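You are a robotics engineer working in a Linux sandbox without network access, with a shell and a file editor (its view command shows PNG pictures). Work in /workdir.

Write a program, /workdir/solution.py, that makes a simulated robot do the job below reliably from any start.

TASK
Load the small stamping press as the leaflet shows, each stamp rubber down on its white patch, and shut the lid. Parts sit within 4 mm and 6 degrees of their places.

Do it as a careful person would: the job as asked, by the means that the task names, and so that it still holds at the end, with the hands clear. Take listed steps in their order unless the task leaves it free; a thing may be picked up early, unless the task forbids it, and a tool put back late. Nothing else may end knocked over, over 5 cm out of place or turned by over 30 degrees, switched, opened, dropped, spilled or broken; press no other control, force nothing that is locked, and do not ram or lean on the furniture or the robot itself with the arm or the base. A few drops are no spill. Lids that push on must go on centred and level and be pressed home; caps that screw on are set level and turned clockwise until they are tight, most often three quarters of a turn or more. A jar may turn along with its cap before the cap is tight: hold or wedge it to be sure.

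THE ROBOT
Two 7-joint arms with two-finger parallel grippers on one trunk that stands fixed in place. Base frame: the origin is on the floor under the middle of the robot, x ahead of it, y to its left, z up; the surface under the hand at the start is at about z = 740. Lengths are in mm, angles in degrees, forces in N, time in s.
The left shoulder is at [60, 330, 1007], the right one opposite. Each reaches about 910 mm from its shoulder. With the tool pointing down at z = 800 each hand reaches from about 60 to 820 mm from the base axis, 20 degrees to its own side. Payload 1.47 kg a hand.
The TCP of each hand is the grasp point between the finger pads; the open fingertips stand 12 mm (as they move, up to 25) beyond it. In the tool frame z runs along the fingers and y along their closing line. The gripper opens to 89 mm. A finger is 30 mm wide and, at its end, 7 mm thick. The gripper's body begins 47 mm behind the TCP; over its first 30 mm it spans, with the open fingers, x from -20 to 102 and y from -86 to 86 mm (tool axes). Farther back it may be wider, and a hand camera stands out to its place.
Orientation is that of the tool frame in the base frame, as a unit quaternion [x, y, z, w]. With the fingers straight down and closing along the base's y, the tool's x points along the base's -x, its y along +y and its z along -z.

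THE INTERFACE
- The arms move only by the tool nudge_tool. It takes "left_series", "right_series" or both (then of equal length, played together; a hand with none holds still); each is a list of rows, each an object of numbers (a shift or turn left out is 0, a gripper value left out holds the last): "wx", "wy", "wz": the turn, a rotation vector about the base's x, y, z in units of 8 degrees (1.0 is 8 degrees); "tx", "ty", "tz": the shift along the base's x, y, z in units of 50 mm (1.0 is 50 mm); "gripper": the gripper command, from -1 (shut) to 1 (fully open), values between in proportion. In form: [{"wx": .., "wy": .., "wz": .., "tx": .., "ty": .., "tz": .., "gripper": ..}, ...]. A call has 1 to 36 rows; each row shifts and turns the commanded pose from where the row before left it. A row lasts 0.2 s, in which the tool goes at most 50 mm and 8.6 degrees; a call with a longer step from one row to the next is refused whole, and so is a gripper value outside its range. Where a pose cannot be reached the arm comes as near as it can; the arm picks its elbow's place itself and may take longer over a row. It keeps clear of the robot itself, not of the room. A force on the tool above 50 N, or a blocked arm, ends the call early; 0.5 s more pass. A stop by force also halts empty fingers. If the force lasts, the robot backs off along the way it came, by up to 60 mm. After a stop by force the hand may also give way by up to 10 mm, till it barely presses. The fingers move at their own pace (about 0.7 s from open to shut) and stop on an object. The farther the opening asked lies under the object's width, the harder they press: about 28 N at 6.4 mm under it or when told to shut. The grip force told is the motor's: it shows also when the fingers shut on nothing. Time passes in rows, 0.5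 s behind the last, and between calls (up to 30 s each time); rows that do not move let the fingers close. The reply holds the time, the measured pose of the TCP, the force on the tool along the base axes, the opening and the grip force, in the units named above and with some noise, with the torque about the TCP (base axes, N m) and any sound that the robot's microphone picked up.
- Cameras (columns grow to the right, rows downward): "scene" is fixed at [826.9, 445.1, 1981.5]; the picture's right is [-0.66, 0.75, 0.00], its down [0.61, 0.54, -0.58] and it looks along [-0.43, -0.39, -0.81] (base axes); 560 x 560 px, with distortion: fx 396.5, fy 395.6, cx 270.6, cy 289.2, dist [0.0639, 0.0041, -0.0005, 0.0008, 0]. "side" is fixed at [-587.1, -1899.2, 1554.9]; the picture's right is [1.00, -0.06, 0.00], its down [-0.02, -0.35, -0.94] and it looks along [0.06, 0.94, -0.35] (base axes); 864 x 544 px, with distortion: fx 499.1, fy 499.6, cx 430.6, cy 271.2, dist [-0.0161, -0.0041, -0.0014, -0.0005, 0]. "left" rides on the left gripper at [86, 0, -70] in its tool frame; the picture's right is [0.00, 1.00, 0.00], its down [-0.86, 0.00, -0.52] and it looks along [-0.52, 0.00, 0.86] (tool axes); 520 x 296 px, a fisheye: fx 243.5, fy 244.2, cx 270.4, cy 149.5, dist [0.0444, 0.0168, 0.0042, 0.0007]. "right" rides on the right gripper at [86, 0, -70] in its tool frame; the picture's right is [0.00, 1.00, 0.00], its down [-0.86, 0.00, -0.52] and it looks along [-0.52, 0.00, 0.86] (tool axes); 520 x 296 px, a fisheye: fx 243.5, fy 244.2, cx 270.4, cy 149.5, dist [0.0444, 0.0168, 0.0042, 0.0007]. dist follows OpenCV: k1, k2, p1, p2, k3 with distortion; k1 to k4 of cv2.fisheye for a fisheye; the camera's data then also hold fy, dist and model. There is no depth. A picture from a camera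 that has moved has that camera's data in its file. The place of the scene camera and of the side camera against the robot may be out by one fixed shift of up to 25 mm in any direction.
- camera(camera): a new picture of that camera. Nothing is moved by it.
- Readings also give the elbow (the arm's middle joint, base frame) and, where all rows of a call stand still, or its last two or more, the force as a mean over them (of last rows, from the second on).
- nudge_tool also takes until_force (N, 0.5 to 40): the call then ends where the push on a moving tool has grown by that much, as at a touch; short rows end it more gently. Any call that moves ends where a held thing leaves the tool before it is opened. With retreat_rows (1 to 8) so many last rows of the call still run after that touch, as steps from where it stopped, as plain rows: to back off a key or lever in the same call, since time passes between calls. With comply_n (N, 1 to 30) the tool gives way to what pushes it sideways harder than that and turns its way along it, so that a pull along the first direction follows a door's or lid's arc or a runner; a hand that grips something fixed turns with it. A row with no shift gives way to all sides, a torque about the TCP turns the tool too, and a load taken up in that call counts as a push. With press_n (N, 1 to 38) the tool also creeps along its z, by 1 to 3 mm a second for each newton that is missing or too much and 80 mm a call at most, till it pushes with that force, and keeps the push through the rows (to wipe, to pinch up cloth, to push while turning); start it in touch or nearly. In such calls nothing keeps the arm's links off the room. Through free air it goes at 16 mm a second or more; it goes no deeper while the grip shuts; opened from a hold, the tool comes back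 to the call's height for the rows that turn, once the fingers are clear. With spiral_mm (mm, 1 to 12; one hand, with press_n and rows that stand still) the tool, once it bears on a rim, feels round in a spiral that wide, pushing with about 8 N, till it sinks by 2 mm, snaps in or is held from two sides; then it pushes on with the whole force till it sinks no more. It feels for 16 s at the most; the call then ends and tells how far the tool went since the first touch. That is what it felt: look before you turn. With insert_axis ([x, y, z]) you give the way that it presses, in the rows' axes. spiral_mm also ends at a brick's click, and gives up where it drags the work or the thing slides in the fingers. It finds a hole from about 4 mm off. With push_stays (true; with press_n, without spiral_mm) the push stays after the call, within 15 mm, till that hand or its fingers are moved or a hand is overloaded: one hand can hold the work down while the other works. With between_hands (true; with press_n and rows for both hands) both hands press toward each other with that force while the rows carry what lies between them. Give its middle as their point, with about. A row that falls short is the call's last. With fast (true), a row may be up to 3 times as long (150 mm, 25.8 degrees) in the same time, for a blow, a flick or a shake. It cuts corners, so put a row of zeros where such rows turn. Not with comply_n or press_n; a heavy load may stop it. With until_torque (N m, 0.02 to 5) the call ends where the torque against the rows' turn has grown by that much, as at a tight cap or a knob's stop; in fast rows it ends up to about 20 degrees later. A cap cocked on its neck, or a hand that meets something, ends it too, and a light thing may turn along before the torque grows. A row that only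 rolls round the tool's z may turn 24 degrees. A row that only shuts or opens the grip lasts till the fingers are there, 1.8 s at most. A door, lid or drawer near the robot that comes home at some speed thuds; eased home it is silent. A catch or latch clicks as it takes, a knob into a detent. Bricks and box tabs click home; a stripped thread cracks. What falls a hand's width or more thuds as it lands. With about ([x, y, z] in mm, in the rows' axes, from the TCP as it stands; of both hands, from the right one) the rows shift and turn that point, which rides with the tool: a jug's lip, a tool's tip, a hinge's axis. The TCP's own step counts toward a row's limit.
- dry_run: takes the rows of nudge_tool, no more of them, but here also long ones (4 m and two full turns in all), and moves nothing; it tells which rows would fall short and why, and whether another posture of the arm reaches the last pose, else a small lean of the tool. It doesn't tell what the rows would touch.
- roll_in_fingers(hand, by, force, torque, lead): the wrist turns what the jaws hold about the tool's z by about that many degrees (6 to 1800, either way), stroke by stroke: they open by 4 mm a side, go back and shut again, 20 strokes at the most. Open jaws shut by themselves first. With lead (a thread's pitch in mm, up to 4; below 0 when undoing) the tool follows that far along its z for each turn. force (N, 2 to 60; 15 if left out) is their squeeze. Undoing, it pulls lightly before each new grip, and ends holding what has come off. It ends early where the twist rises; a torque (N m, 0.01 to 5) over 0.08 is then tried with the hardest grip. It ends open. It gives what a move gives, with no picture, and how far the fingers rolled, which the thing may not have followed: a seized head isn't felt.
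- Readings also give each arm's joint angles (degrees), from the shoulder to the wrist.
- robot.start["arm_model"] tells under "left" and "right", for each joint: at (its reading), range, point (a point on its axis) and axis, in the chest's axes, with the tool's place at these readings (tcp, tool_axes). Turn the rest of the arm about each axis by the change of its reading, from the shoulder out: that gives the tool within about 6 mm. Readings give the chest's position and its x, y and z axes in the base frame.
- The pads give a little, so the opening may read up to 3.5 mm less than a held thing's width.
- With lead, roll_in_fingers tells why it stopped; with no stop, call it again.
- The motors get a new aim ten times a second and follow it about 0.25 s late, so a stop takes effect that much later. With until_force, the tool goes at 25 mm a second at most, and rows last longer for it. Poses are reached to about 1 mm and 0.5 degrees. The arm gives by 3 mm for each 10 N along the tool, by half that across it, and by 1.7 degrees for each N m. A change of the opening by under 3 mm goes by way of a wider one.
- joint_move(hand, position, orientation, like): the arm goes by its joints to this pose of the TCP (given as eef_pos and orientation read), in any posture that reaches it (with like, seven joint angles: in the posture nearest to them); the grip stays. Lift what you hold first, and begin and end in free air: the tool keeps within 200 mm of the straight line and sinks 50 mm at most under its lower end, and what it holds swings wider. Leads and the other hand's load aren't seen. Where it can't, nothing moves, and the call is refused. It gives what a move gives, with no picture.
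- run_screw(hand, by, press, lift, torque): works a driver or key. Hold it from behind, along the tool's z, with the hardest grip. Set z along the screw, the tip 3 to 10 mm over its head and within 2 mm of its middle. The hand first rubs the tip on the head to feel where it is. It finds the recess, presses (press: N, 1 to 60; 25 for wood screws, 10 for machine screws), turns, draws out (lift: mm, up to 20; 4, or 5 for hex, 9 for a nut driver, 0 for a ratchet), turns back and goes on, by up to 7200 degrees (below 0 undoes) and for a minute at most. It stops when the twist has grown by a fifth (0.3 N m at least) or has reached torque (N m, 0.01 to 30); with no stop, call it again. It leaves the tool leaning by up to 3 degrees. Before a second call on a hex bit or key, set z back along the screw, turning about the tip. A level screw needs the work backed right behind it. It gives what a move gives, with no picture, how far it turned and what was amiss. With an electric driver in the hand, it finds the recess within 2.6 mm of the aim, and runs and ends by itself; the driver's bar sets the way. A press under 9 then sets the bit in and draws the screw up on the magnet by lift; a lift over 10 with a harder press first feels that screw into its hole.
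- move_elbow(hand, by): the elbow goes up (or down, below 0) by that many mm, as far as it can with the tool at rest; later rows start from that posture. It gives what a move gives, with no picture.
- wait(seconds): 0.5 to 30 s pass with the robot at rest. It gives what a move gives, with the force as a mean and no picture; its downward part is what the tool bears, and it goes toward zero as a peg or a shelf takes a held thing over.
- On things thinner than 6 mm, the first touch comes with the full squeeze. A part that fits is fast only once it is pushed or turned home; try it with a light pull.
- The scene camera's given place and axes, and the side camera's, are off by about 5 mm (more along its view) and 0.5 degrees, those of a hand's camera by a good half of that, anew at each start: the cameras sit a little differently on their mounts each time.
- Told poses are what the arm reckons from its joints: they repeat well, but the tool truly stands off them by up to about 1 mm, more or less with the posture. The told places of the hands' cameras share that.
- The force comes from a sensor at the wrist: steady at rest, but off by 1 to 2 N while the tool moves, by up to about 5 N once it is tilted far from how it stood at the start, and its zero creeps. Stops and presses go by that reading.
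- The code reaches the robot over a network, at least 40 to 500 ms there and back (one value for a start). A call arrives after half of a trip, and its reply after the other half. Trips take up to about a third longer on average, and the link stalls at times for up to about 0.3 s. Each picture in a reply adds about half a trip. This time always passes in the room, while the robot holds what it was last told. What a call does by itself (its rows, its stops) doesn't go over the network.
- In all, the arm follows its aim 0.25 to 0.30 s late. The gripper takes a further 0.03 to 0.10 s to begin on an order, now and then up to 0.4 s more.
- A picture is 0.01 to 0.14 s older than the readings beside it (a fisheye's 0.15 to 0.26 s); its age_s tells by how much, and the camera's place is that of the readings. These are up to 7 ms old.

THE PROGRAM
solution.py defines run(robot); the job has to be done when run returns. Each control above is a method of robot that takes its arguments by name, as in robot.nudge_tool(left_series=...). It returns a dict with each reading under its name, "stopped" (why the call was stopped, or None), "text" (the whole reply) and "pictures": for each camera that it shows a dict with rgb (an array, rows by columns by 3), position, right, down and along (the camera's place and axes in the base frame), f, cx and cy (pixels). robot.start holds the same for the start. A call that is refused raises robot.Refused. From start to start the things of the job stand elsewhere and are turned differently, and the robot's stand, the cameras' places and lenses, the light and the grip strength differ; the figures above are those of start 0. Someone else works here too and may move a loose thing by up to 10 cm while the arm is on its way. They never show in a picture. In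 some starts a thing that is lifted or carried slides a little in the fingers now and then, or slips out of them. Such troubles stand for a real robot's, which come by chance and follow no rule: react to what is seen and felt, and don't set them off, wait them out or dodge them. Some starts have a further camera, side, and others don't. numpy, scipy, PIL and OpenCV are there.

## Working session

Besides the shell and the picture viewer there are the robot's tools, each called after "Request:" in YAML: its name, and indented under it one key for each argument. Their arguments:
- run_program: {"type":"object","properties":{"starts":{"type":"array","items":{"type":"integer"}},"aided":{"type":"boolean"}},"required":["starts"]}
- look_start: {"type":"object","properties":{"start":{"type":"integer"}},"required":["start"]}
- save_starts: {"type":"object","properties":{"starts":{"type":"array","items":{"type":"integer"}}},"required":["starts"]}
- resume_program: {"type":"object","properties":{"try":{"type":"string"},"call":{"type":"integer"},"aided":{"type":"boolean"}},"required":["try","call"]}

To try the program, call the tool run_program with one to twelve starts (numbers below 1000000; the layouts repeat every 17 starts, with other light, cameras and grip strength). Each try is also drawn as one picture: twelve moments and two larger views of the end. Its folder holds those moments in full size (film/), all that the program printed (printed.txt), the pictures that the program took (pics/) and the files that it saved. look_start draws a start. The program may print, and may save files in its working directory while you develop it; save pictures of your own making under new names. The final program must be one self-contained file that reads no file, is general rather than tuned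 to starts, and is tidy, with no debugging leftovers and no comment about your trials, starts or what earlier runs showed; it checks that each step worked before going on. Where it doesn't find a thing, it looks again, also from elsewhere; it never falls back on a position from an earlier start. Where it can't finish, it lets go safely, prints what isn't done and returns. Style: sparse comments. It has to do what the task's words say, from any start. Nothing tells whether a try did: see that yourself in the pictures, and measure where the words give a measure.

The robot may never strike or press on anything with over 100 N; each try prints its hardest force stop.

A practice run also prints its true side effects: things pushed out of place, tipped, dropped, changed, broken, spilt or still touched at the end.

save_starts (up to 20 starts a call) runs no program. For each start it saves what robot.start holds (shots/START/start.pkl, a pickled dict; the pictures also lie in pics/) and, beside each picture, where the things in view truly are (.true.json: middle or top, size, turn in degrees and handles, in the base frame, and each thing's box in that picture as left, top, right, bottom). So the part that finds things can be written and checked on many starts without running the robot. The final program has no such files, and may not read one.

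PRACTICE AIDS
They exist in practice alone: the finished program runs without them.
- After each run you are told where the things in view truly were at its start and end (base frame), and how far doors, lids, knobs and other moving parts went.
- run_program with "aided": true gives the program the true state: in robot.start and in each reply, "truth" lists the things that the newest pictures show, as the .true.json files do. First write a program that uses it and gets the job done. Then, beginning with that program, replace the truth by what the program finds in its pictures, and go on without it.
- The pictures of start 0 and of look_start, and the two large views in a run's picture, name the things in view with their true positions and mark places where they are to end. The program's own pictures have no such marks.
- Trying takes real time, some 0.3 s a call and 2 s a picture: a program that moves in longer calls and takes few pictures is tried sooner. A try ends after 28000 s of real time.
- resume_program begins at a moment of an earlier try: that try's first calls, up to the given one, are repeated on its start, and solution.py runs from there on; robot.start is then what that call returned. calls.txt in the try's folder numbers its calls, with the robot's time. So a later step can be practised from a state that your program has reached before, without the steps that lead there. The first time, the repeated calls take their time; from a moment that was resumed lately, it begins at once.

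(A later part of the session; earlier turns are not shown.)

```bash
cd /workdir && cat dev/p2c.py dev/p2d.py dev/x3.py dev/h.py dev/ed.py dev/sheet.py dev/lay.py dev/t_plan.py; ls runs; ls start0/pics
```

```text
# ---------------------------------------------------------------- finding the stamps and magnets

def ellipse(x, y, a, b, turn=0.0):
    t = np.arange(0, 360, 10)
    return np.c_[a * cos(t), b * sin(t)] @ rot(Z, turn)[:2, :2].T + (x, y)


def bar(x0, y0, x1, y1, width):
    side = unit((y0 - y1, x1 - x0)) * width / 2
    return np.array([(x0, y0) + side, (x1, y1) + side, (x1, y1) - side, (x0, y0) - side])


def mirrored(*points):
    return np.array(list(points) + [(-x, y) for x, y in reversed(points) if x], float)


def paint(shapes, half, fine):
    """Fills polygons given in mm into a mask laid out like plane((0, 0), half, 1 / fine)."""
    mask = np.zeros([int(2 * h * fine) + 1 for h in half[::-1]], np.uint8)
    for shape in shapes:
        cv2.fillPoly(mask, [np.int32((shape + half) * fine * 16)], 1, shift=4)
    return mask


def contour_edges(mask, half, fine, height, spacing):
    edges = []
    for contour in cv2.findContours(mask, cv2.RETR_LIST, cv2.CHAIN_APPROX_NONE)[0]:
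        points = np.c_[contour[:, 0] / fine - half, np.full(len(contour), height)]
        ahead, behind = np.roll(points, -fine // 2, 0) - points, points - np.roll(points, fine // 2, 0)
        for i in range(0, len(points), int(spacing * fine)):
            if len(points) > 2 * fine and unit(ahead[i]) @ unit(behind[i]) > 0.85:
                along = unit(ahead[i] + behind[i])
                edges.append((points[i], along, np.cross(Z, along)))
    return np.array(edges)


class Kind:
    """A small part. Its frame is in its middle, with its top at z = 4 and its picture upright along y."""
    least_match, least_fit, rolls = 0.55, 0.55, (0,)

    def __init__(self, name, shape, grips, symmetry):
        self.name, self.shape, self.grips, self.symmetry = name, np.asarray(shape, float), grips, symmetry
        self.half = (int(np.linalg.norm(self.shape, axis=1).max()) + 5,) * 2

    def spot(self, view, near, radius, step):
        """Matches the part's top in a level cut through `near`. Returns (score, pose) pairs, best first."""
        n, size = int(self.half[0] / step), int(radius / step)
        values, seen = view.sample(plane(near, ((n + size) * step,) * 2, step, near[2] + 4), self.features(view))
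        values = values.reshape(*seen.shape, -1)
        if not seen.any():
            return []
        values = np.where(seen[..., None], values - values[seen].mean(0), 0).astype(np.float32)
        squares, yaws, scores = (values ** 2).sum(2), np.arange(0, self.symmetry, 7.5), []
        for yaw in yaws:
            turn = cv2.getRotationMatrix2D((8 * self.half[0],) * 2, -yaw, 1 / (8 * step))
            turn[:, 2] += n - 8 * self.half[0]
            layers = cv2.warpAffine(self.template(step), turn, (2 * n + 1,) * 2)
            weight = layers[..., -1] / layers[..., -1].sum()
            pattern = layers[..., :-1] - np.tensordot(weight, layers[..., :-1], 2)
            mean = cv2.filter2D(values, -1, weight).reshape(values.shape)
            spread = cv2.filter2D(squares, -1, weight) - (mean ** 2).sum(2)
            power = np.tensordot(weight, pattern ** 2, 2).sum()
            match = cv2.matchTemplate(values, pattern * weight[..., None], cv2.TM_CCORR)
            scores.append(match / np.sqrt(power * (np.maximum(spread[n:-n, n:-n], 0) + 0.04 * power)))
        best, which = np.max(scores, 0), np.argmax(scores, 0)
        peaks = np.argwhere((best > self.least_match) & (best == ndimage.maximum_filter(best, int(11 / step) | 1)))
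        found = [(float(best[r, c]), Pose.flat(*(near[:2] + vec(c - size, r - size) * step), near[2], yaws[which[r, c]]))
                 for r, c in peaks if seen[r + n, c + n]]
        return sorted(found, key=lambda f: -f[0])

    def like(self, pose, other):
        """The pose that looks the same as `pose` and is turned least from `other`."""
        turn = wrap(other.yaw - pose.yaw)
        return pose @ Pose.flat(0, 0, 0, turn - wrap(turn, self.symmetry))

    @staticmethod
    def doubt(views, pose):
        return 0.0


class Stamp(Kind):
    def __init__(self, name, shape, grips, symmetry, colour, ink, white=()):
        super().__init__(f"the {name} stamp", shape, grips, symmetry)
        self.colour = vec(*colour)
        self.body = paint([self.shape], self.half, 8)
        self.ink = paint(ink, self.half, 8) & ~paint(white, self.half, 8)
        self.edges = [contour_edges(mask, self.half[0], 8, 4, 1.5) for mask in (self.body, self.ink)]
        self.patch = contour_edges(paint([1.06 * self.shape], self.half, 8), self.half[0], 8, -4, 2)

    @staticmethod
    def features(view):
        return np.dstack([view.logs.mean(2), 1.5 * view.hue])

    @cache
    def template(self, step):
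        rgb = np.where(self.ink[..., None], self.colour, np.where(self.body[..., None], vec(215, 212, 200), vec(150, 120, 90)))
        logs = np.log(cv2.GaussianBlur(rgb, (0, 0), 5 * step) + 12)
        weight = cv2.dilate(self.body, cv2.getStructuringElement(cv2.MORPH_ELLIPSE, (25, 25)))
        return np.dstack([logs.mean(2), 1.5 * (logs[..., ::2] - logs[..., 1:2]), weight]).astype(np.float32)

    def marks(self, view, pose, reach):
        white = view.rgb.min(2)
        return [find_edges(view, pose, self.edges[0], white, reach, 8),
                find_edges(view, pose, self.edges[1], -white, reach, 8)]

    def patch_marks(self, view, pose, reach):
        return [find_edges(view, pose, self.patch, -view.hue.min(-1), reach, 0.03)]


class Magnet(Kind):
    least_match, rolls = 0.5, (0, 90, -90)

    @staticmethod
    def features(view):
        red, _, blue = np.moveaxis(view.rgb * view.arm.gain, 2, 0)
        return (np.maximum(blue - red, 0) / 60).astype(np.float32)

    @cache
    def template(self, step):
        body = paint([self.shape * (1, 0.75)], self.half, 8)
        weight = cv2.dilate(body, cv2.getStructuringElement(cv2.MORPH_ELLIPSE, (81, 81)))
        return np.dstack([cv2.GaussianBlur(body.astype(np.float32), (0, 0), 12), weight]).astype(np.float32)

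    def marks(self, view, pose, reach):
        """Only the teal face that points up shows clearly."""
        side = np.sign(pose.R[2, 1])
        edges = (outline((19.7, 5.75, 4), Z * 100, 1.5) if abs(pose.R[2, 1]) < 0.7
                 else outline((19.7, 6, 2.3), Y * side * 100, 1.5, Z * 1.5))
        return [find_edges(view, pose, edges, self.features(view), reach, 0.1)]

    @staticmethod
    def doubt(views, pose):
        """How far the upright faces of a magnet on its side differ from teal top and bare metal underside."""
        total = 0.0
        for view in views:
            sight = unit(view.camera().p - pose.p) @ pose.R[:, 2]
            if abs(pose.R[2, 1]) > 0.7 and abs(sight) > 0.15:
                hue, _ = view.sample(pose @ plane((0, 0), (16, 2), 2, 4 * np.sign(sight)), view.hue)
                total += np.sign(sight) * (ramp(hue[..., 0], -0.3, 0.0).mean() - 0.5) * 0.2
        return total


def heart_shape():
    t = np.arange(0, 360, 6)
    return 0.69 * np.c_[16 * sin(t) ** 3, 13 * cos(t) - 5 * cos(2 * t) - 2 * cos(3 * t) - cos(4 * t)] + (0, 1.7)


def star_shape(*radii):
    t = 90 + np.arange(0, 360, 72 // len(radii))
    return np.c_[cos(t), sin(t)] * np.tile(radii, 5)[:, None]


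def thank_you():
    stems = [(-27.2, -4.7, 3), (-22.5, -4.7, 4.7), (-18.6, -4.7, 1.4), (-15.8, -4.4, -1.6), (-12.2, -4.7, 1.2),
             (-8.4, -4.7, 1.9), (-4.5, -4.7, 1.4), (-0.8, -4.7, 4.7), (16.7, -3.6, 0.8), (20.3, -3.6, 0.8),
             (23.7, -4.2, 1.9), (27.7, -4.7, 1.9)]
    strokes = [(-28.5, 1.4, -25, 1.4, 0.9), (-22, 1, -19, 1.4, 1), (-16, 1.3, -12.5, 1.5, 0.9), (-16, -1.4, -12, -1.1, 0.8),
               (-16, -4.4, -12, -4.2, 0.8), (-8, 1, -5, 1.4, 1), (0, -1.6, 3.5, 1.7, 0.9), (1.2, -1.2, 4, -4.7, 1.7),
               (9.6, 1.9, 12.3, -4.2, 1.7), (14.6, 1.9, 11, -6.8, 0.9), (17, 1.5, 20, 1.5, 0.9),
               (17, -4.3, 20, -4.3, 0.9), (24, -4.3, 27, -3.8, 1)]
    return [bar(x, low, x, high, 1.8) for x, low, high in stems] + [bar(*s) for s in strokes]


STAR = Stamp("star", star_shape(16), range(18, 180, 36), 72, (110, 55, 140), [star_shape(14.1, 6.3)])
BUTTERFLY = Stamp("butterfly", mirrored((16.9, 13), (17, 2), (11, -13)), (90,), 360, (55, 90, 165),
                  [ellipse(s * x, y, r, r) for s in (-1, 1) for x, y, r in ((7.4, 4.6, 6.8), (5.6, -4.9, 5.1))])
DAISY = Stamp("daisy", ellipse(0, 0, 20, 20), range(0, 180, 30), 45, (195, 120, 35),
              [ellipse(11.7 * cos(t), 11.7 * sin(t), 6.3, 4.2, t) for t in range(0, 360, 45)] + [ellipse(0, 0, 9, 9)],
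              [np.r_[ellipse(0, 0, 5.6, 5.6)[[*range(36), 0]], ellipse(0, 0, 4.1, 4.1)[[*range(36), 0]]]])
GREETING = Stamp("greeting", mirrored((33, 9), (33, -9)), (90,), 360, (35, 35, 35), thank_you())
LEAF = Stamp("leaf", mirrored((0, 20), (7, 12), (10, 0), (7, -12), (0, -20)), (14, 166), 180, (55, 115, 55),
             [ellipse(0, 0, 7.5, 17.4)], [bar(0, -18, 0, 18, 1), bar(-8, 0, 8, 0, 0.8)])
HEART = Stamp("heart", mirrored((8, 12.5), (13, 6.3), (10.7, -2.8), (0, -12.5)), (90,), 360, (185, 45, 75), [heart_shape()])
MAGNET = Magnet("a magnet", mirrored((20, 6), (20, -6)), (90, 0), 180)


def crossing(views, points):
    """Where the lines of sight to the points come nearest each other, and how near."""
    eyes = [view.camera().p for view in views]
    across = [np.eye(3) - np.outer(d, d) for d in (unit(point - eye) for point, eye in zip(points, eyes))]
    middle = np.linalg.solve(sum(across), sum(a @ eye for a, eye in zip(across, eyes)))
    return middle, 2 * np.linalg.norm(across[0] @ (middle - eyes[0]))


def locate(views, kind, guess, radius):
    """The part's full pose from two close views, or None."""
    pairs = []
    for (s, a), (t, b) in itertools.product(*(kind.spot(view, guess.p, radius, 1.25)[:4] for view in views)):
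        top, gap = crossing(views, [a.p + 4 * Z, b.p + 4 * Z])
        if gap < 7 and TABLE - 6 < top[2] < TABLE + 40 and abs(wrap(a.yaw - b.yaw, min(kind.symmetry, 180))) < 25:
            pairs.append((s + t - np.linalg.norm(top - guess.p) / 100, Pose(top - 4 * Z, (a if s > t else b).R)))
    for _, pose in sorted(pairs, key=lambda f: -f[0])[:3]:
        starts = [pose @ Pose(np.zeros(3), rot(Z, turn)) for turn in ((0, 180) if kind is GREETING else (0,))]
        starts += [pose @ Pose(vec(0, np.sign(roll) * 1.5, -2), rot(X, roll)) for roll in kind.rolls if roll]
        fits = [fit_marks(views, start, kind.marks, (5, 5, 6, 1 if kind is MAGNET else 10, 12, 10), (8, 4, 2, 2))
                for start in starts]
        pose, share = max(fits, key=lambda f: f[1] - kind.doubt(views, f[0]))
        if share > kind.least_fit:
            return kind.like(pose, guess), share
    return None


# ---------------------------------------------------------------- finding what is in the way

def fused(views, points, feature):
    """A feature's mean over the views that show each point; NaN where none does."""
    values, seen = np.array([view.sample(points, feature(view)) for view in views]).swapaxes(0, 1)
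    return (values * seen).sum(0) / np.where(seen.any(0), seen.sum(0), np.nan)


def find_wall(views):
    """The wall stands at the table's left edge."""
    points = plane((380, 700), (140, 300), 5, TABLE)
    wood = np.nan_to_num(fused(views, points, wooden) - 0.4).mean(1)
    return Box(Pose.flat(500, points[np.cumsum(wood).argmax(), 0, 1] + 495, 1000), (2000, 500, 2000))


def find_leaflet(views):
    """The near sheet of the leaflet's tent leans away from a straight foot."""
    def white(view):
        return grey(view) * ramp(view.logs.mean(2) - np.percentile(view.logs, 70), -0.45, -0.2)

    def marks(view, pose, reach):
        edges = np.r_[line((0, -210, 0), (0, 210, 0), -X, 10),
                      *(line((0, s * 210, 0), (70, s * 210, 137), s * Y, 10) for s in (-1, 1))]
        return [find_edges(view, pose, edges, white(view), reach, 0.3)]

    points, kernel = plane((780, 0), (180, 500), 5, TABLE), np.zeros((101, 13), np.float32)
    kernel[8:-8, 6:], kernel[8:-8, :6], kernel[:5, 6:9], kernel[-5:, 6:9] = 1, -1, -2, -2
    score = cv2.filter2D(np.nan_to_num(fused(views, points, white) - 0.5).astype(np.float32), -1, kernel / np.abs(kernel).sum())
    if score.max() < 0.15:
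        return None
    foot = fit_marks(views, Pose(points.reshape(-1, 3)[score.argmax()], np.eye(3)), marks, (15, 15, 0, 0, 0, 3), (14, 8, 4))[0]
    return Box(foot @ Pose(np.zeros(3), rot(Y, 27)) @ Pose.flat(60, 0, 148), (60, 212, 152))


def find_bin(views):
    """The tray of napkins that share the magnets' colour."""
    points = plane((600, 400), (350, 350), 4, 785)
    mask = cv2.morphologyEx(np.uint8(fused(views, points, teal) > 0.4), cv2.MORPH_OPEN, np.ones((3, 3)))
    patch = max(blobs(cv2.morphologyEx(mask, cv2.MORPH_CLOSE, np.ones((5, 5)))), key=len, default=[])
    if len(patch) < 250:
        return None
    middle, size, turn = cv2.minAreaRect(points[tuple(patch.T)][:, :2].astype(np.float32))
    return Box(Pose.flat(*middle, 770, turn), (*(np.array(size) / 2 * 1.25 + 4), 28))


import pickle, traceback
LOG=[]; WATCH=['']; B=[None]; SEEN={}
_look=Arm.look
def look(self):
    v=_look(self); b=B[0]
    LOG.append(dict(tag=traceback.extract_stack(limit=3)[1].name,t=self.state['t'],side=self.side,pic=self.state['pictures'][self.side],tool=(v.tool.p,v.tool.R),opening=v.opening,truth=self.state.get('truth'),extra=(self.mount.copy(),self.gain.copy()),press=b.press and (b.press.p,b.press.R),card=b.card and (b.card.p,b.card.R)))
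    return v
Arm.look=look
_call=Arm._call
def call(self,control,**a):
    try: r=_call(self,control,**a)
    except self.robot.Refused as e:
        print('REFUSED',control,str(e)[:150]); raise
    for w in ('heard','leant'):
        for l in r['text'].split('\n'):
            if w in l and 'click' not in l: print(f"{self.state['t']:.0f} NOTE",control,l[:100])
    if r['stopped'] and 'until_force' not in a: print(f"{self.state['t']:.0f} STOP",control,r['stopped'][:120])
    return r
Arm._call=call
np.set_printoptions(suppress=True,precision=1,linewidth=200)
def fmt(x):
    if isinstance(x,(float,np.floating)): return f'{x:.2f}' if abs(x)<1 else f'{x:.1f}'
    if isinstance(x,str): return x[:50]
    if isinstance(x,tuple): return ' '.join(fmt(y) for y in x)
    return str(x)
def TRACE(tag,arm,*a):
    if tag=='start': B[0]=arm; return
    st=B[0].left.state; out=''
    if arm: out=f" {arm.side[0]} o{arm.opening}"
    if tag in ('pinch','out','hover','side','floor','ladder','card','slide','held','put','lost','sits','swing') and st.get('truth'):
        pr=[t for t in st['truth'] if 'stamping press' in t['name']]
        P=Pose.flat(*pr[0]['centre'][:2],0,pr[0]['yaw'])@Pose.flat(-3.5,0) if pr else B[0].press
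        for t in st['truth']:
            if 'size' not in t: continue
            key=(t['name'],tuple(t['centre']))
            if key not in SEEN and len(SEEN) and 'board' not in t['name']:
                if tag in('held','hover','out','pinch','put') and arm and 'press' not in t['name']: out+=f" |{t['name'][:6]} hand{arm.pose.inv@vec(*t['centre'])} y{wrap(t['yaw']-arm.pose.yaw,180):.0f} t{t['tilt']}"
                else: out+=f" |{t['name'][:6]} {P.inv@vec(*t['centre'])} y{wrap(t['yaw']-P.yaw):.0f} t{t['tilt']}"
        for t in st['truth']: SEEN[(t['name'],tuple(t['centre']))]=1
    print(f"{st['t']:.0f} {tag}",*[fmt(x) for x in a],out)
_run=run
def run(robot):
    try: _run(robot)
    finally:
        pickle.dump(dict(log=LOG,truth=robot.start.get('truth') or []),open('log.pkl','wb'))
        b=B[0]; print('END',b.left.state['t'],b.press and (b.press.p,round(b.press.yaw,1)))
import sys,pickle,glob,time,types
sys.path.insert(0,'/workdir/dev')
from ut import save,grid,gam
import os
PARTS=[f for f in ('p1','p2a','p2','p2c','p2d','p2e','p3','p3b','p3c') if os.path.exists(f'/workdir/dev/{f}.py')]
exec(compile(''.join(open(f'/workdir/dev/{f}.py').read() for f in PARTS),'/tmp/all.py','exec'))
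open('/tmp/all.py','w').write(''.join(open(f'/workdir/dev/{f}.py').read() for f in PARTS))
def TRACE(*a): pass
np.set_printoptions(suppress=True,precision=2,linewidth=200)
def loadrun(d):
    D=pickle.load(open(d+'/log.pkl','rb'))
    arms={s:types.SimpleNamespace(side=s,mount=np.zeros(6),gain=np.ones(3)) for s in ('left','right')}
    views=[]
    for e in D['log']:
        v=View(e['pic'],arms[e['side']],Pose(*e['tool']),e['opening']); v.tag=e['tag']; v.extra=e.get('extra'); v.truth=e['truth']; views.append(v)
    T={}
    for t in list(D['truth'])+[t for e in D['log'] for t in (e['truth'] or [])]: T.setdefault((t['name'],tuple(t['centre'])),t)
    return arms,views,list(T.values())
def named(T,n): return [t for t in T if n in t['name']]
def true_press(T):
    pr=named(T,'stamping press')[0]; return Pose.flat(*pr['centre'][:2],0,pr['yaw'])@Pose.flat(-3.5,0)
RUNS=[d for d in sorted(glob.glob('/workdir/runs/01[01]_start*')) if os.path.exists(d+'/log.pkl') and os.path.getsize(d+'/log.pkl')>1e6]
def u8(x): return np.clip(x,0,255).astype(np.uint8)
def starts(d,arms):
    out=[]
    for s in ('left','right'):
        import json
        p=json.load(open(f'{d}/pics/000_{s}.json')); p['rgb']=cv2.imread(f'{d}/pics/000_{s}.png')[...,::-1]
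        R=np.array([p['right'],p['down'],p['along']]).T@np.array([[0,1,0],[-0.8556,0,-0.5176],[-0.5176,0,0.8556]])
        v=View(p,arms[s],Pose(np.array(p['position'])-R@CAMERA_AT,R),88.8); v.tag='start'; out.append(v); arms[s].gain=measure_cast(v)
    return out
def calibrated(d):
    arms,views,T=loadrun(d); S=starts(d,arms)
    c=find_press(S+[v for v in views if v.tag=='survey'][:2]); P={}
    for s in ('right','left'):
        P[s],q=fit_marks([v for v in views if v.tag in('press','survey') and v.arm.side==s],c,press_marks,(20,20,0,0,0,5),(12,8,4,2,2),True)
    return arms,views,T,S,P
NAMED=dict(star=STAR,butterfly=BUTTERFLY,daisy=DAISY,greeting=GREETING,leaf=LEAF,heart=HEART)
def tilt(p): return np.degrees(np.arccos(np.clip(p.R[2,2],-1,1)))
def overlay(v,items,c,half=60,s=3):
    u=v.project(c); x,y=int(u[0])-half,int(u[1])-half
    M=np.array([[s,0,-x*s],[0,s,-y*s]],float); im=cv2.warpAffine(gam(u8(v.rgb),.8),M,(2*half*s,2*half*s),flags=cv2.INTER_CUBIC)
    for pts in items:
        for q in v.project(pts): cv2.circle(im,(int(round((q[0]-x)*s)),int(round((q[1]-y)*s))),1,(255,0,0),-1)
    return im
def replay(d):
    arms,views,T=loadrun(d); D=pickle.load(open(d+'/log.pkl','rb'))['log']
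    for v,e in zip(views,D):
        v.t=e['t']; v.press=e['press'] and Pose(*e['press']); v.card=e['card'] and Pose(*e['card']); v.arm.mount,v.arm.gain=e['extra']
    return arms,views,T
def sub(f,*pairs):
    p=f'/workdir/dev/{f}.py'; s=open(p).read()
    for a,b in zip(pairs[::2],pairs[1::2]):
        assert s.count(a)==1,(f,s.count(a),a); s=s.replace(a,b)
    open(p,'w').write(s)
import sys; sys.path.insert(0,'/workdir/dev')
from ut import *
d=sys.argv[1]; pat=sys.argv[2]; a=int(sys.argv[3]) if len(sys.argv)>3 else 0; e=int(sys.argv[4]) if len(sys.argv)>4 else 999
fs=[f for f in sorted(glob.glob(d+'/pics/*.png')) if any(p in f for p in pat.split(','))][a:e]
ims=[]
for f in fs:
    im=gam(cv2.imread(f)[...,::-1],.75)
    if 'flip' in sys.argv: im=im[::-1,::-1]
    im=np.ascontiguousarray(im); cv2.putText(im,os.path.basename(f)[:-4],(4,14),0,.5,(255,255,0),1); ims.append(im)
save('/workdir/v/a.png',grid(ims,3)); print(len(fs))
import json
def layout(s):
    T={}
    for f in sorted(glob.glob(f'/workdir/shots/{s}/pics/*.true.json')):
        d=json.load(open(f)); d=d if isinstance(d,list) else d.get('things',d)
        for t in d: 'size' in t and T.setdefault((t['name'],tuple(t['centre'])),t)
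    return list(T.values())
exec(open('/workdir/dev/h.py').read()); exec(open('/workdir/dev/lay.py').read())
def fake(s):
    T=layout(s); st=pickle.load(open(f'/workdir/shots/{s}/start.pkl','rb'))
    b=Bench(types.SimpleNamespace(start=st,Refused=KeyError)); b.set_press(true_press(T))
    arms={'left':b.left,'right':b.right}; S=starts(f'/workdir/shots/{s}',arms)
    b.room.update(wall=find_wall(S),leaflet=find_leaflet(S),bin=None)
    b.left.parked=False; b.right.parked=True
    return b,T
for s in map(int,sys.argv[1:]):
    t0=time.time(); b,T=fake(s); out=f'{s:2d} '
    sh=Sheets.__new__(Sheets); sh.bench,sh.arm,sh.room,sh.standing=b,b.right,b.room,{}
    for sheet,n in ((PAD,'foam'),(GRID,'grid'),(CARD,'card')):
        t=named(T,n)
        if not t: continue
        t=t[0]; a=wrap(t['yaw'],180); a=a if abs(a)<45 else wrap(a+90,180)
        R=rot(Z,a); sh.standing[sheet]=Pose(vec(*t['centre']),R@np.c_[Z,X,Y]); b.room[sheet]=Box(sh.standing[sheet],np.add(sheet.half,2))
    for sheet in list(sh.standing):
        pose=sh.standing[sheet]; del b.room[sheet]
        try: r=sh.plan(sheet,pose); out+=f'{sheet.name[4:8]}({r[3]},{r[4]}) '
        except Trouble as e: out+=f'!!{e} '
        del sh.standing[sheet]
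    b.card=CORNERED; lid=Lid(b); P=Parts(b,lid); P.__dict__['bare']=plane((520,150),(200,300),10,TABLE).reshape(-1,3)
    for t in named(T,'teal magnet'): P.known.append(Part(MAGNET,Pose.flat(*t['centre'],t['yaw'])@Pose(np.zeros(3),rot(X,90*(t['tilt']==90)))))
    for n,k in NAMED.items():
        for t in named(T,n): P.known.append(Part(k,Pose.flat(*t['centre'],t['yaw']+180)))
    out+='\n    '
    for place in PLACES:
        c=sorted(P.loose(place.kind),key=lambda p:P.covered(p,20))
        if not c: out+='? '; continue
        part=c[0]; goals=[P.goal(place)@Pose.flat(0,0,0,t) for t in ((0,180) if place.kind is MAGNET else (0,))]
        tag=place.kind.name.split()[1][:4]
        if P.covered(part): tag+='-COV'; b.lid_angle=RAISED
        if part.on_side:
            P.shift=lambda part,move:setattr(part,'pose',move.goal)
            for _ in range(2):
                if part.on_side: tag+='-top%d'%P.topple(part)
        m=P.plan(part,goals)
        if not m:
            P.shift=lambda part,move:setattr(part,'pose',move.goal)
            tag+='-relay%d'%P.relay(part,goals); m=P.plan(part,goals)
        b.lid_angle=OPEN
        out+=tag+(f':{m.arm.side[0]}{m.grip.cost:.1f} ' if m else '!!NONE ')
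        part.pose=goals[0]; P.placed[place]=part
    o=[]
    for arm,lid.side in itertools.product((b.left,b.right),(1,-1)):
        pl=arm.plan([lid.tool(OPEN)+Z*50,lid.tool(OPEN)]+lid.arc(OPEN,0)[::-4][::-1],62)
        if pl: o.append(f'{arm.side[0]}{lid.side}:{pl[0]:.1f}')
    print(out,'lid',o,f'{time.time()-t0:.0f}s',flush=True)
002_start0
003_start0
004_start0
005_start0
006_start0
007_start0
008_start0
009_start0
010_start11
010_start2
011_start18
011_start22
011_start24
011_start27
011_start30
011_start32
012_start17
013_start17
013_start37
014_start17
014_start37
000_left.json
000_left.png
000_right.json
000_right.png
000_scene.json
000_scene.png
000_side.json
000_side.png
```

```bash
cd /workdir && ls runs/014_start37 runs/014_start37/film | head -60; cat runs/014_start37/printed.txt | cut -c1-230 | head -150; ls v | head -50
```

```text
runs/014_start37:
calls.txt
film
film.png
log.pkl
pics
printed.txt
solution.py

runs/014_start37/film:
00_0s.png
01_43s.png
02_66s.png
03_105s.png
04_156s.png
05_218s.png
06_272s.png
07_402s.png
08_551s.png
09_719s.png
10_798s.png
11_887s.png
103 pinch None  r o3.9
107 out None  r o3.9 |thick  hand[-1.8 -0.8 72.6] y84 t91
114 track False 0.98 1.6 -0.08  r o3.9
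114 hover  r o3.9 |thick  hand[-0.9  0.6 71.7] y85 t50
124 side None 2.9  r o3.9 |thick  [-15.9  -4.9 816. ] y-5 t50
126 pushed -0.31  r o3.9
126 pushed -0.31  r o3.9
126 pushed -0.31  r o3.9
130 floor None -0.13  r o3.9 |thick  [-15.7   0.1 802. ] y0 t50
144 ladder 10.7 None  r o50.4 |thick  [ -3.7   0.7 766. ] y0 t16
148 ladder None  r o49.9 |thick  [ -0.1   0.3 746. ] y0 t0
156 track False 0.90 1.6 0.19  r o49.9
167 feel [0. 0.] -0.54  r o0.0
192 pinch None  r o1.6
196 out None  r o1.6 |magnet hand[-0.5 -0.6 79.1] y-90 t90
204 track False 0.98 1.6 -0.18  r o1.6
204 hover  r o1.6 |magnet hand[-1.   1.3 83.8] y85 t50
214 side stopped in row 12 (right hand): the force on the t 3.2  r o1.6 |magnet [-23.7  -5.  812. ] y-5 t50
216 pushed 0.86  r o1.6
216 pushed 0.86  r o1.6
216 pushed 0.86  r o1.6
218 floor stopped in row 7 (right hand): the force on the to -2.6  r o1.6 |magnet [-23.2  -2.8 807. ] y-2 t49 |thick  [ -0.7  -0.4 746. ] y0 t0
231 ladder 0.43 0.58  r o49.7 |magnet [ -2.1  -0.6 763. ] y0 t11
234 ladder None  r o49.7 |magnet [ -0.7  -0.4 749. ] y0 t0
242 track False 0.96 1.7 0.34  r o49.7
253 feel [0. 0.] -1.1  r o0.0
273 pinch None  r o1.3
276 out None  r o1.3 |lilac  hand[-0.9 -0.5 52.1] y-84 t90
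284 track False 0.99 1.4 -0.36  r o1.3
284 hover  r o1.3 |lilac  hand[-1.2  0.6 55.2] y86 t50 |press  [-192.7 -304.3  873. ] y144 t0
295 side None 3.2  r o1.3 |lilac  [-26.3 -20.9 801. ] y-5 t50
297 pushed 0.09  r o1.3
297 pushed 0.09  r o1.3
297 pushed 0.09  r o1.3
299 floor None 0.46  r o1.3 |lilac  [-26.7 -16.7 793. ] y0 t50 |thick  [ -1.5   0.2 746. ] y0 t0
314 ladder 12.4 None  r o49.7 |lilac  [-18.9 -16.6 758. ] y0 t8
317 ladder None  r o49.7 |lilac  [-18.2 -17.2 750. ] y0 t0
325 track False 0.93 1.8 0.29  r o49.7
325 card [-17.6 -16.3  -0. ] -0.08  r o49.7
337 slide [-1.4 -2.7  0. ] None  r o0.0 |lilac  [-18.8 -18.  750. ] y0 t0
341 track False 0.95 0.48 -0.04  r o0.0
341 card [-17.8 -17.6  -0. ] -0.03  r o0.0
341 known [('magne', 0.94, 698.0, 109.0), ('magne', 0.55, 465.0, 225.0), ('e sta', 0.93, 698.0, 237.0), ('e gre', 0.88, 630.0, 251.0), ('e hea', 0.91, 630.0, 326.0), ('magne', 0.95, 441.0, 376.0), ('magne', 0.95, 473.0, 435.0), ('
368 inspect a magnet [439.  375.2 743.8] 75 [0. 0. 1.] 1.0  l o88.9
373 refit a magnet 0.89 1.2 0.01  l o21.6
380 down -0.27 12 22.0 0.00  l o21.6
382 held  l o12.0 |teal m hand[ 0.9 -0.1 22.9] y0 t1
390 track False 0.98 3.0 0.54  l o12.0
390 hover True  l o12.0 |teal m hand[ 0.   0.5 22.8] y-0 t0
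399 put [ 0.1 -0.6  0.3]  l o12.5 |teal m hand[ 0.4  0.3 23. ] y-0 t8 |lilac  hand[-27.5 -85.6  27.4] y-0 t0 |magnet hand[-44.9 -67.5  28.3] y-0 t0
405 track False 0.76 8.0 3.3  l o15.1
405 track True 0.77 8.0 3.3  l o15.1
405 refit a magnet 1.0 4.0 0.46  l o15.1
405 sits a magnet 6.3 -2.9 0.26  |small  [  3.5   0.  749. ] y0 t0 |teal m [-47.9  70.  755. ] y-179 t5 |lilac  [-13.1 -11.  750. ] y3 t0 |magnet [  0.1  -1.1 749. ] y0 t0
411 inspect a magnet [ 482.4 -108.6  754.8] 130 [ 0. -0.  1.] 1.0  l o15.1
411 sits a magnet 6.7 -3.0 1.5 
417 inspect a magnet [ 482.5 -108.5  754.6] 129 [ 0. -0.  1.] 1.0  l o15.1
421 refit a magnet 1.0 0.42 0.18  l o22.1
429 down -0.83 12 22.0 0.00  l o22.1
431 held  l o12.5 |teal m hand[-1.5  0.9 22.1] y-0 t6 |lilac  hand[-35.5 -79.4  27.1] y3 t0 |magnet hand[-48.5 -68.1  28.1] y-0 t0
435 track False 0.75 0.53 -0.28  l o12.5
435 hover True  l o12.5 |teal m hand[-1.4  0.9 22.6] y-0 t5
444 put [ 0.3 -0.3 -0.3]  l o12.5 |teal m hand[-2.   0.7 22.4] y-0 t5
450 track False 0.81 6.5 3.2  l o15.1
450 refit a magnet 0.95 0.20 0.19  l o15.1
450 sits a magnet 2.8 -3.0 -0.34  |small  [  3.5   0.  749. ] y0 t0 |teal m [-44.2  74.6 754. ] y-177 t5 |lilac  [ -9.3  -6.3 750. ] y6 t0 |magnet [  0.7  -0.3 749. ] y0 t0 |thick  [ -1.5   0.2 746. ] y0 t0
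455 inspect a magnet [ 475.8 -107.5  753.3] 132 [ 0. -0.  1.] 1.0  l o15.1
455 sits a magnet 3.2 -3.2 -0.01 
461 inspect a magnet [ 476.  -108.   754.1] 132 [ 0. -0.  1.] 1.0  l o15.1
466 refit a magnet 0.97 0.45 -0.20  l o22.1
477 down -0.43 12 22.0 0.00  l o22.1
479 held  l o12.0 |small  [  3.5   0.  749. ] y0 t0 |teal m hand[-0.   0.7 23.8] y-0 t4 |lilac  hand[-32.2 -82.7  26.5] y3 t1 |magnet hand[-40.4 -76.7  29.5] y-3 t0 |thick  hand[-41.1 -75.9  32.5] y-3 t0
480 lost stopped in row 1 (left hand): the force on the too  l o12.0 |small  [  3.5   0.  749. ] y0 t0 |teal m [-44.9  75.3 755. ] y-177 t4 |lilac  [ -9.3  -6.3 752. ] y6 t1 |magnet [  1.5  -0.9 749. ] y0 t0 |thick  [  0.7  -0.3 7
486 miss a magnet slipped from the fingers 
492 inspect a magnet [ 478.5 -102.4  754.3] 132 [ 0. -0.  1.] 1.0  l o20.0
499 refit a magnet 0.95 0.30 0.11  l o22.1
507 down -0.67 12 22.0 0.00  l o22.1
509 held  l o12.5 |small  [  3.5   0.  749. ] y0 t0 |teal m hand[-0.4  0.9 21.8] y0 t5 |lilac  hand[-35.4 -81.4  26.8] y3 t0 |magnet hand[-43.5 -73.9  27.8] y-4 t0 |thick  hand[-44.2 -73.1  30.8] y-4 t0
513 track False 0.82 8.9 -0.10  l o12.5
513 track True 0.32 10.9 -6.7  l o12.5
513 hover False  l o12.5 |teal m hand[-0.7  0.7 22.6] y0 t5
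520 put [-0.9  0.8 -0.7]  l o12.5 |small  [  3.5  -0.  749. ] y0 t0 |teal m hand[-0.1  0.7 22.4] y0 t5 |lilac  hand[-34.4 -80.9  26.4] y3 t0 |magnet hand[-43.3 -75.5  27.4] y-3 t0 |thick  hand[-43.3 -75.5  30.4] y-3 t0
527 track False 0.81 8.1 -0.49  l o15.1
527 track True 0.30 17.7 -6.6  l o15.1
532 track False 0.79 8.1 -0.41  l o15.1
532 track True 0.31 17.7 -6.3  l o15.1
538 track False 0.81 7.9 -0.50  l o15.1
538 track True 0.24 7.8 -7.3  l o15.1
544 track False 0.83 8.0 -0.53  l o15.1
544 track True 0.83 8.0 -0.54  l o15.1
544 miss the place for a magnet was not free 
551 inspect a magnet [ 479.2 -101.6  754.2] 132 [ 0. -0.  1.] 1.0  l o15.1
556 refit a magnet 1.0 0.56 0.03  l o22.1
564 down -0.57 12 22.0 0.00  l o22.1
567 held  l o12.5 |teal m hand[-1.1  0.9 22.3] y0 t5 |lilac  hand[-36.  -78.7  26.8] y3 t0
571 track False 0.83 0.61 0.05  l o12.5
571 hover True  l o12.5 |teal m hand[-1.   0.5 22.1] y-0 t6
580 put [ 0.1  0.4 -0.4]  l o12.5 |teal m hand[-1.3  0.5 22.3] y0 t6
585 track False 0.81 0.30 -0.02  l o15.1
585 refit a magnet 0.94 0.99 0.14  l o15.1
585 sits a magnet 1.5 0.16 -0.44 
592 inspect a magnet [473.5 434.7 743.6] 150 [ 0. -0.  1.] 1.0  l o15.1
597 refit a magnet 0.92 0.47 -0.03  l o22.1
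605 down -0.19 12 22.0 0.00  l o22.1
607 held  l o12.0 |teal m hand[-1.  -0.1 22.9] y-0 t0
615 track False 0.83 0.22 -0.09  l o12.0
615 hover True  l o12.0 |teal m hand[-2.   0.4 22.7] y-0 t0
623 put [0.3 0.1 0.2]  l o12.0 |small  [  3.5   0.  749. ] y0 t0 |teal m hand[-1.8 -0.  22.9] y0 t0 |teal m hand[50.5 -9.9 21.8] y1 t5 |lilac  hand[ 21.5 -91.2  26.8] y1 t0 |magnet hand[ 20.8 -82.1  27.8] y-6 t0
628 track False 0.74 8.4 0.91  l o15.1
628 track True 0.31 10.9 1.4  l o15.1
628 refit a magnet 1.0 0.84 0.00  l o15.1
628 sits a magnet 1.1 0.00 0.16  |teal m [ 12.4  84.1 753. ] y6 t0
637 inspect a magnet [581.3 421.6 743.5] 157 [-0.  0.  1.] 1.0  l o14.8
641 refit a magnet 1.0 0.10 0.20  l o22.1
648 down 7.6 12 22.0 0.00  l o22.1
649 miss the fingers got no hold of a magnet 
655 inspect a magnet [581.4 421.6 743.7] 157 [ 0. -0.  1.] 1.0  l o22.1
661 refit a magnet 1.0 0.74 0.16  l o49.9
669 down 6.1 40 50.0 2.0  l o49.9
671 miss the fingers got no hold of a magnet 
678 inspect a magnet [581.6 421.8 743.3] 157 [-0.  0.  1.] 1.0  l o49.9
682 refit a magnet 1.0 0.51 0.12  l o22.1
687 down 7.9 12 22.0 1.0  l o22.1
689 miss the fingers got no hold of a magnet 
694 inspect a magnet [581.5 421.6 743.8] 157 [0. 0. 1.] 1.0  l o22.1
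700 refit a magnet 0.98 0.77 -0.40  l o49.9
709 down 6.1 40 50.0 3.0  l o49.9
710 miss the fingers got no hold of a magnet 
717 inspect a magnet [581.4 421.8 743.7] 157 [-0.  0.  1.] 1.0  l o49.9
722 refit a magnet 1.0 0.07 0.19  l o22.1
728 down 7.5 12 22.0 1.0  l o22.1
730 miss the fingers got no hold of a magnet 
735 inspect a magnet [581.2 421.8 743.6] 157 [0. 0. 1.] 1.0  l o22.1
741 refit a magnet 1.0 0.63 0.43  l o49.9
750 down 6.4 40 50.0 3.0  l o49.9
751 miss the fingers got no hold of a magnet 
758 inspect a magnet [581.3 421.6 743.7] 157 [-0.  0.  1.] 1.0  l o49.9
763 refit a magnet 1.0 0.34 0.01  l o22.1
771 down 7.7 12 22.0 0.00  l o22.1
772 miss the fingers got no hold of a magnet 
778 inspect a magnet [581.3 421.7 743.9] 157 [ 0. -0.  1.] 1.0  l o22.1
784 refit a magnet 1.0 0.73 0.01  l o49.9
792 down 6.0 40 50.0 2.0  l o49.9
794 miss the fingers got no hold of a magnet 
801 inspect a magnet [581.5 421.7 743.6] 157 [-0.  0.  1.] 1.0  l o49.9
806 refit a magnet 1.0 0.34 0.30  l o22.1
814 down 7.6 12 22.0 1.0  l o22.1
816 miss the fingers got no hold of a magnet 
823 inspect a magnet [581.2 421.6 743.6] 157 [-0.  0.  1.] 1.0  l o22.1
829 refit a magnet 0.98 0.38 -0.00  l o49.9
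a.png
above.png
avg.pkl
b.png
left.png
right.png
scene0.png
scene1.png
scene2.png
```

```bash
cd /workdir && cat runs/014_start17/printed.txt | cut -c1-250 | sed -n 30,170p; ls runs/014_start37/pics | head -80
```

```text
264 ladder 6.7 0.94  r o50.5 |magnet [ -1.8   1.  763. ] y0 t11
267 ladder None  r o50.5 |magnet [ -1.    0.4 749. ] y0 t0
275 track False 0.99 1.5 0.27  r o50.5
285 feel [0. 0.] -0.64  r o0.0
305 pinch None  r o1.1
308 out None  r o1.1 |lilac  hand[ 0.7 -0.6 52.3] y85 t90
315 track False 0.98 1.0 -0.29  r o1.1
315 hover  r o1.1 |lilac  hand[ 0.7  0.5 51.1] y85 t50
324 side None 6.7  r o1.1 |lilac  [-22.8 -21.3 804. ] y-6 t50
326 pushed -0.05  r o1.1
326 pushed -0.05  r o1.1
326 pushed -0.05  r o1.1
329 floor None 3.4  r o1.1 |lilac  [-22.9 -17.7 793. ] y-1 t50
343 ladder None None  r o50.0 |lilac  [-18.2 -15.9 757. ] y0 t7
346 ladder None  r o50.0 |lilac  [-18.2 -15.9 750. ] y0 t0
354 track False 0.96 1.2 0.28  r o50.0
354 card [-17.5 -15.5   0. ] 0.00  r o50.0
365 slide [-1.5 -3.5 -0. ] None  r o0.0 |lilac  [-17.9 -17.3 750. ] y0 t0
368 track False 0.91 0.17 -0.05  r o0.0
368 card [-17.5 -17.2   0. ] -0.03  r o0.0
368 known [('magne', 0.97, 708.0, 146.0), ('magne', 0.58, 398.0, 71.0), ('e sta', 0.93, 696.0, 235.0), ('e but', 0.94, 696.0, 300.0), ('e hea', 0.93, 628.0, 325.0), ('magne', 0.96, 771.0, 290.0), ('magne', 0.94, 598.0, 461.0), ('magne', 0.93, 530.0, 
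392 inspect a magnet [709.2 145.2 743.4] 23 [-0.  0.  1.] 1.0  r o0.0
402 refit a magnet 0.98 0.44 0.49  l o21.6
411 down 1.0 12 22.0 0.00  l o21.6
413 held  l o11.9 |press  [-200.5 -307.6  873. ] y147 t0
419 track False 0.99 0.33 0.41  l o11.9
419 hover True  l o11.9 |teal m hand[-2.8  1.1 24.4] y-0 t0
427 put [ 0.7 -0.2  0.3]  l o11.9 |teal m hand[-2.8  0.8 24. ] y0 t0
432 track False 1.0 0.23 0.05  l o15.1
432 refit a magnet 1.0 2.0 0.10  l o15.1
432 sits a magnet 1.6 0.04 0.26 
438 inspect a magnet [774.5 287.4 742.9] 159 [-0. -0.  1.] 1.0  l o14.9
442 refit a magnet 1.0 0.39 -0.04  l o21.9
449 down 1.5 12 22.0 1.2  l o21.9
450 held  l o11.9
458 track False 0.96 0.14 -0.08  l o11.9
458 hover True  l o11.9 |teal m hand[-6.4  0.4 25.9] y-0 t0
466 put [-0.   0.9  0.5]  l o11.9 |teal m hand[-6.3  0.6 26.6] y-0 t0
471 track False 0.97 0.28 0.06  l o14.9
471 refit a magnet 1.0 1.8 -0.00  l o14.9
471 sits a magnet 0.72 -0.07 0.54 
479 inspect a magnet [598.8 461.5 743. ] 164 [ 0. -0.  1.] 1.0  l o14.9
484 refit a magnet 0.65 0.35 -0.24  l o50.0
493 down 0.25 40 50.0 3.0  l o50.0
496 held  l o40.0 |teal m hand[-8.4  0.  21.5] y-90 t0
503 track False 0.92 0.30 0.06  l o40.0
503 hover True  l o40.0 |teal m hand[-10.3   0.4  21.5] y-90 t0
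511 put [ 0.6  0.3 -0.5]  l o40.0 |teal m hand[-10.4   1.4  21.1] y-90 t1
516 track False 0.89 0.41 0.07  l o44.0
516 refit a magnet 0.62 1.2 2.2  l o44.0
516 sits a magnet 0.79 2.1 -0.48  |teal m [ 47.1  28.2 753. ] y-90 t0 |lilac  [-18.4 -18.1 750. ] y0 t0
524 inspect a magnet [528.9 407.5 750.2] 55 [-0.3 -0.   1. ] 0.98  l o44.0
528 refit a magnet 0.95 0.81 -0.29  l o21.9
536 down 4.0 12 22.0 0.00  l o21.9
538 held  l o12.4 |teal m hand[-4.6 -0.2 25.5] y-0 t19
544 track False 0.92 0.61 -0.17  l o12.4
544 hover True  l o12.4 |teal m hand[-4.1  0.  25.9] y0 t11
552 put [ 0.  -0.4  3.7]  l o12.4 |teal m hand[132.9 -85.   27.7] y90 t0 |teal m hand[-4.4 -0.  26.4] y-0 t10 |teal m hand[132.7 -32.   27.4] y90 t0 |lilac  hand[ 43.9 -61.8  30.6] y90 t0 |magnet hand[ 62.4 -44.3  31.5] y90 t0
557 track False 0.90 0.58 0.06  l o15.1
557 refit a magnet 1.0 0.60 -0.08  l o15.1
557 sits a magnet 0.77 -0.14 3.7  |teal m [ 47.9  27.7 753. ] y-90 t0
566 inspect the star stamp [694.2 234.6 753.1] -90 [0. 0. 1.] 1.0  l o15.1
571 refit the star stamp 1.0 0.97 0.12  l o39.2
579 down 0.00 29 39.0 0.00  l o39.2
581 held  l o28.9 |star r hand[ 1.3 -0.2 23.7] y72 t180 |heart  hand[ -37.4 -105.1   25. ] y72 t180
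588 track False 0.77 0.38 0.11  l o28.9
588 hover True  l o28.9 |star r hand[ 3.6 -0.5 23.4] y72 t180
596 put [-0.2  0.   0.8]  l o28.9 |star r hand[ 3.2 -0.3 24.3] y72 t180
601 track False 0.79 0.36 -0.02  l o32.7
601 refit the star stamp 1.0 2.7 0.46  l o32.7
601 sits the star stamp 3.1 0.49 0.83 
608 inspect the star stamp [489.2  28.3 755.1] 123 [ 0. -0.  1.] 0.99  l o32.7
608 sits the star stamp 2.5 0.48 0.75 
614 inspect the star stamp [489.3  28.2 754.7] 122 [ 0. -0.  1.] 0.99  l o32.7
619 refit the star stamp 1.0 0.36 -0.06  l o38.9
628 down -0.72 29 39.0 0.00  l o38.9
630 held  l o28.9 |star r hand[ 1.1 -0.6 23.1] y72 t180
634 track False 0.81 0.37 -0.15  l o28.9
634 hover True  l o28.9 |star r hand[ 0.4 -0.4 23. ] y72 t180
642 put [ 0.3  0.4 -0.4]  l o28.9 |star r hand[ 0.2 -0.2 23.1] y72 t180
647 track False 0.81 0.10 -0.08  l o32.7
647 refit the star stamp 1.0 0.85 0.15  l o32.7
647 sits the star stamp 1.4 0.24 -0.37 
656 inspect the butterfly stamp None  l o32.7
663 inspect the butterfly stamp [693.9 298.2 752.7] -90 [0. 0. 1.] 1.0  l o32.7
668 refit the butterfly stamp 1.0 0.50 -0.16  l o35.6
678 down -0.69 26 36.0 0.00  l o35.6
680 held  l o25.9 |butter hand[-1.  -1.  23.3] y-0 t179
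688 track False 0.79 0.71 0.15  l o25.9
688 hover True  l o25.9 |butter hand[-0.5  1.2 22.5] y-1 t179
697 put [ 0.1  0.3 -0.2]  l o25.9 |butter hand[-0.7  1.4 22.4] y-0 t179
702 track False 0.74 0.58 0.05  l o28.9
702 refit the butterfly stamp 1.0 1.5 0.13  l o28.9
702 sits the butterfly stamp 0.70 0.08 -0.22  |butter [ 12.1  38.3 754. ] y165 t180 |star r [ 13. -13. 754.] y-180 t180 |teal m [ 14.3  75.8 753. ] y-180 t0
710 inspect the daisy stamp None  l o28.9
716 inspect the daisy stamp [693.9 362.2 752.3] -90 [0. 0. 1.] 1.0  l o28.9
722 refit the daisy stamp 1.0 0.73 -0.02  l o50.0
732 down 0.00 40 50.0 0.00  l o50.0
734 held  l o40.0 |daisy  hand[ 1.5  0.6 23.5] y90 t179
741 track False 0.65 0.42 -0.24  l o40.0
741 hover True  l o40.0 |daisy  hand[ 3.4  0.1 23.3] y90 t179
750 put [-0.6 -1.1  0.9]  l o40.0 |daisy  hand[ 3.4  0.6 23.5] y89 t180 |butter hand[12.6 52.2 23.2] y75 t180
755 track False 0.73 0.18 -0.03  l o43.5
755 refit the daisy stamp 0.99 3.5 -0.33  l o43.5
755 sits the daisy stamp 4.8 -0.30 0.92 
761 inspect the daisy stamp [483.  -38.9 755.4] 121 [-0. -0.  1.] 0.97  l o43.5
761 sits the daisy stamp 4.4 -0.32 1.1 
767 inspect the daisy stamp [482.6 -38.5 754.8] 122 [0. 0. 1.] 0.97  l o43.5
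772 refit the daisy stamp 1.0 0.56 -0.06  l o49.7
782 down -0.80 40 50.0 0.00  l o49.7
784 held  l o40.0 |daisy  hand[-0.2  1.  21.3] y89 t180
788 track False 0.61 0.51 -0.29  l o40.0
788 hover True  l o40.0 |daisy  hand[ 0.3  0.5 22.2] y89 t180
794 put [-0.1  0.5 -0.3]  l o40.0 |daisy  hand[-0.4  0.7 22.3] y89 t180
798 track False 0.73 0.22 0.08  l o43.5
798 refit the daisy stamp 1.00 0.22 -0.21  l o43.5
798 sits the daisy stamp 0.50 -0.29 -0.28 
808 inspect the greeting stamp None  l o43.5
814 inspect the greeting stamp [626.7 248.2 753.2] -90 [-0.  0.  1.] 0.98  l o43.5
820 refit the greeting stamp 0.98 0.71 -0.09  l o27.5
829 down 0.00 18 28.0 0.00  l o27.3
831 held  l o18.1 |greeti hand[-0.1 -0.7 25.4] y-0 t180
838 track False 0.76 0.68 -0.00  l o18.1
838 hover True  l o18.1 |greeti hand[ 0.   1.3 25.3] y0 t180
846 put [ 0.3 -0.   1.7]  l o18.1 |greeti hand[ 0.4  1.6 24.5] y-0 t180
851 track False 0.78 0.47 0.17  l o20.8
851 refit the greeting stamp 0.96 1.5 -0.59  l o20.8
851 sits the greeting stamp 1.9 -0.76 1.7  |greeti [-16.5 -73.6 754. ] y179 t180
858 inspect the leaf stamp None  l o20.8
864 inspect the leaf stamp [626.7 370.3 753.1] -90 [0. 0. 1.] 0.99  l o20.8
871 refit the leaf stamp 0.96 1.5 -0.26  l o28.9
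879 down 0.00 19 29.0 0.00  l o28.9
881 held  l o19.7 |leaf r hand[ 1.9  1.  23.6] y-76 t179
888 track False 0.77 0.41 -0.03  l o19.7
888 hover True  l o19.7 |leaf r hand[ 3.2  0.2 24.1] y-77 t179
896 put [-0.1 -0.6  0.8]  l o19.7 |leaf r hand[ 3.   0.4 23.6] y-76 t179
901 track False 0.79 0.11 0.07  l o22.4
901 refit the leaf stamp 0.98 3.9 0.08  l o22.4
901 sits the leaf stamp 4.3 0.00 0.81  |leaf r [-53.6 -29.2 754. ] y-160 t180
908 inspect the leaf stamp [538.7 -18.5 754.7] 143 [0. 0. 1.] 0.97  l o22.4
908 sits the leaf stamp 3.8 0.76 0.44 
000_left.json
000_left.png
000_right.json
000_right.png
000_scene.json
000_scene.png
000_side.json
000_side.png
001_left.json
001_left.png
002_right.json
002_right.png
007_right.json
007_right.png
010_right.json
010_right.png
014_right.json
014_right.png
019_left.json
019_left.png
023_left.json
023_left.png
027_left.json
027_left.png
031_left.json
031_left.png
034_left.json
034_left.png
038_left.json
038_left.png
045_right.json
045_right.png
049_right.json
049_right.png
052_right.json
052_right.png
056_right.json
056_right.png
060_right.json
060_right.png
063_right.json
063_right.png
067_right.json
067_right.png
087_right.json
087_right.png
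111_right.json
111_right.png
120_right.json
120_right.png
123_right.json
123_right.png
127_right.json
127_right.png
146_right.json
146_right.png
168_right.json
168_right.png
177_right.json
177_right.png
181_right.json
181_right.png
184_right.json
184_right.png
196_right.json
196_right.png
218_right.json
218_right.png
227_right.json
227_right.png
232_left.json
232_left.png
235_left.json
235_left.png
239_left.json
239_left.png
249_left.json
249_left.png
261_left.json
261_left.png
```

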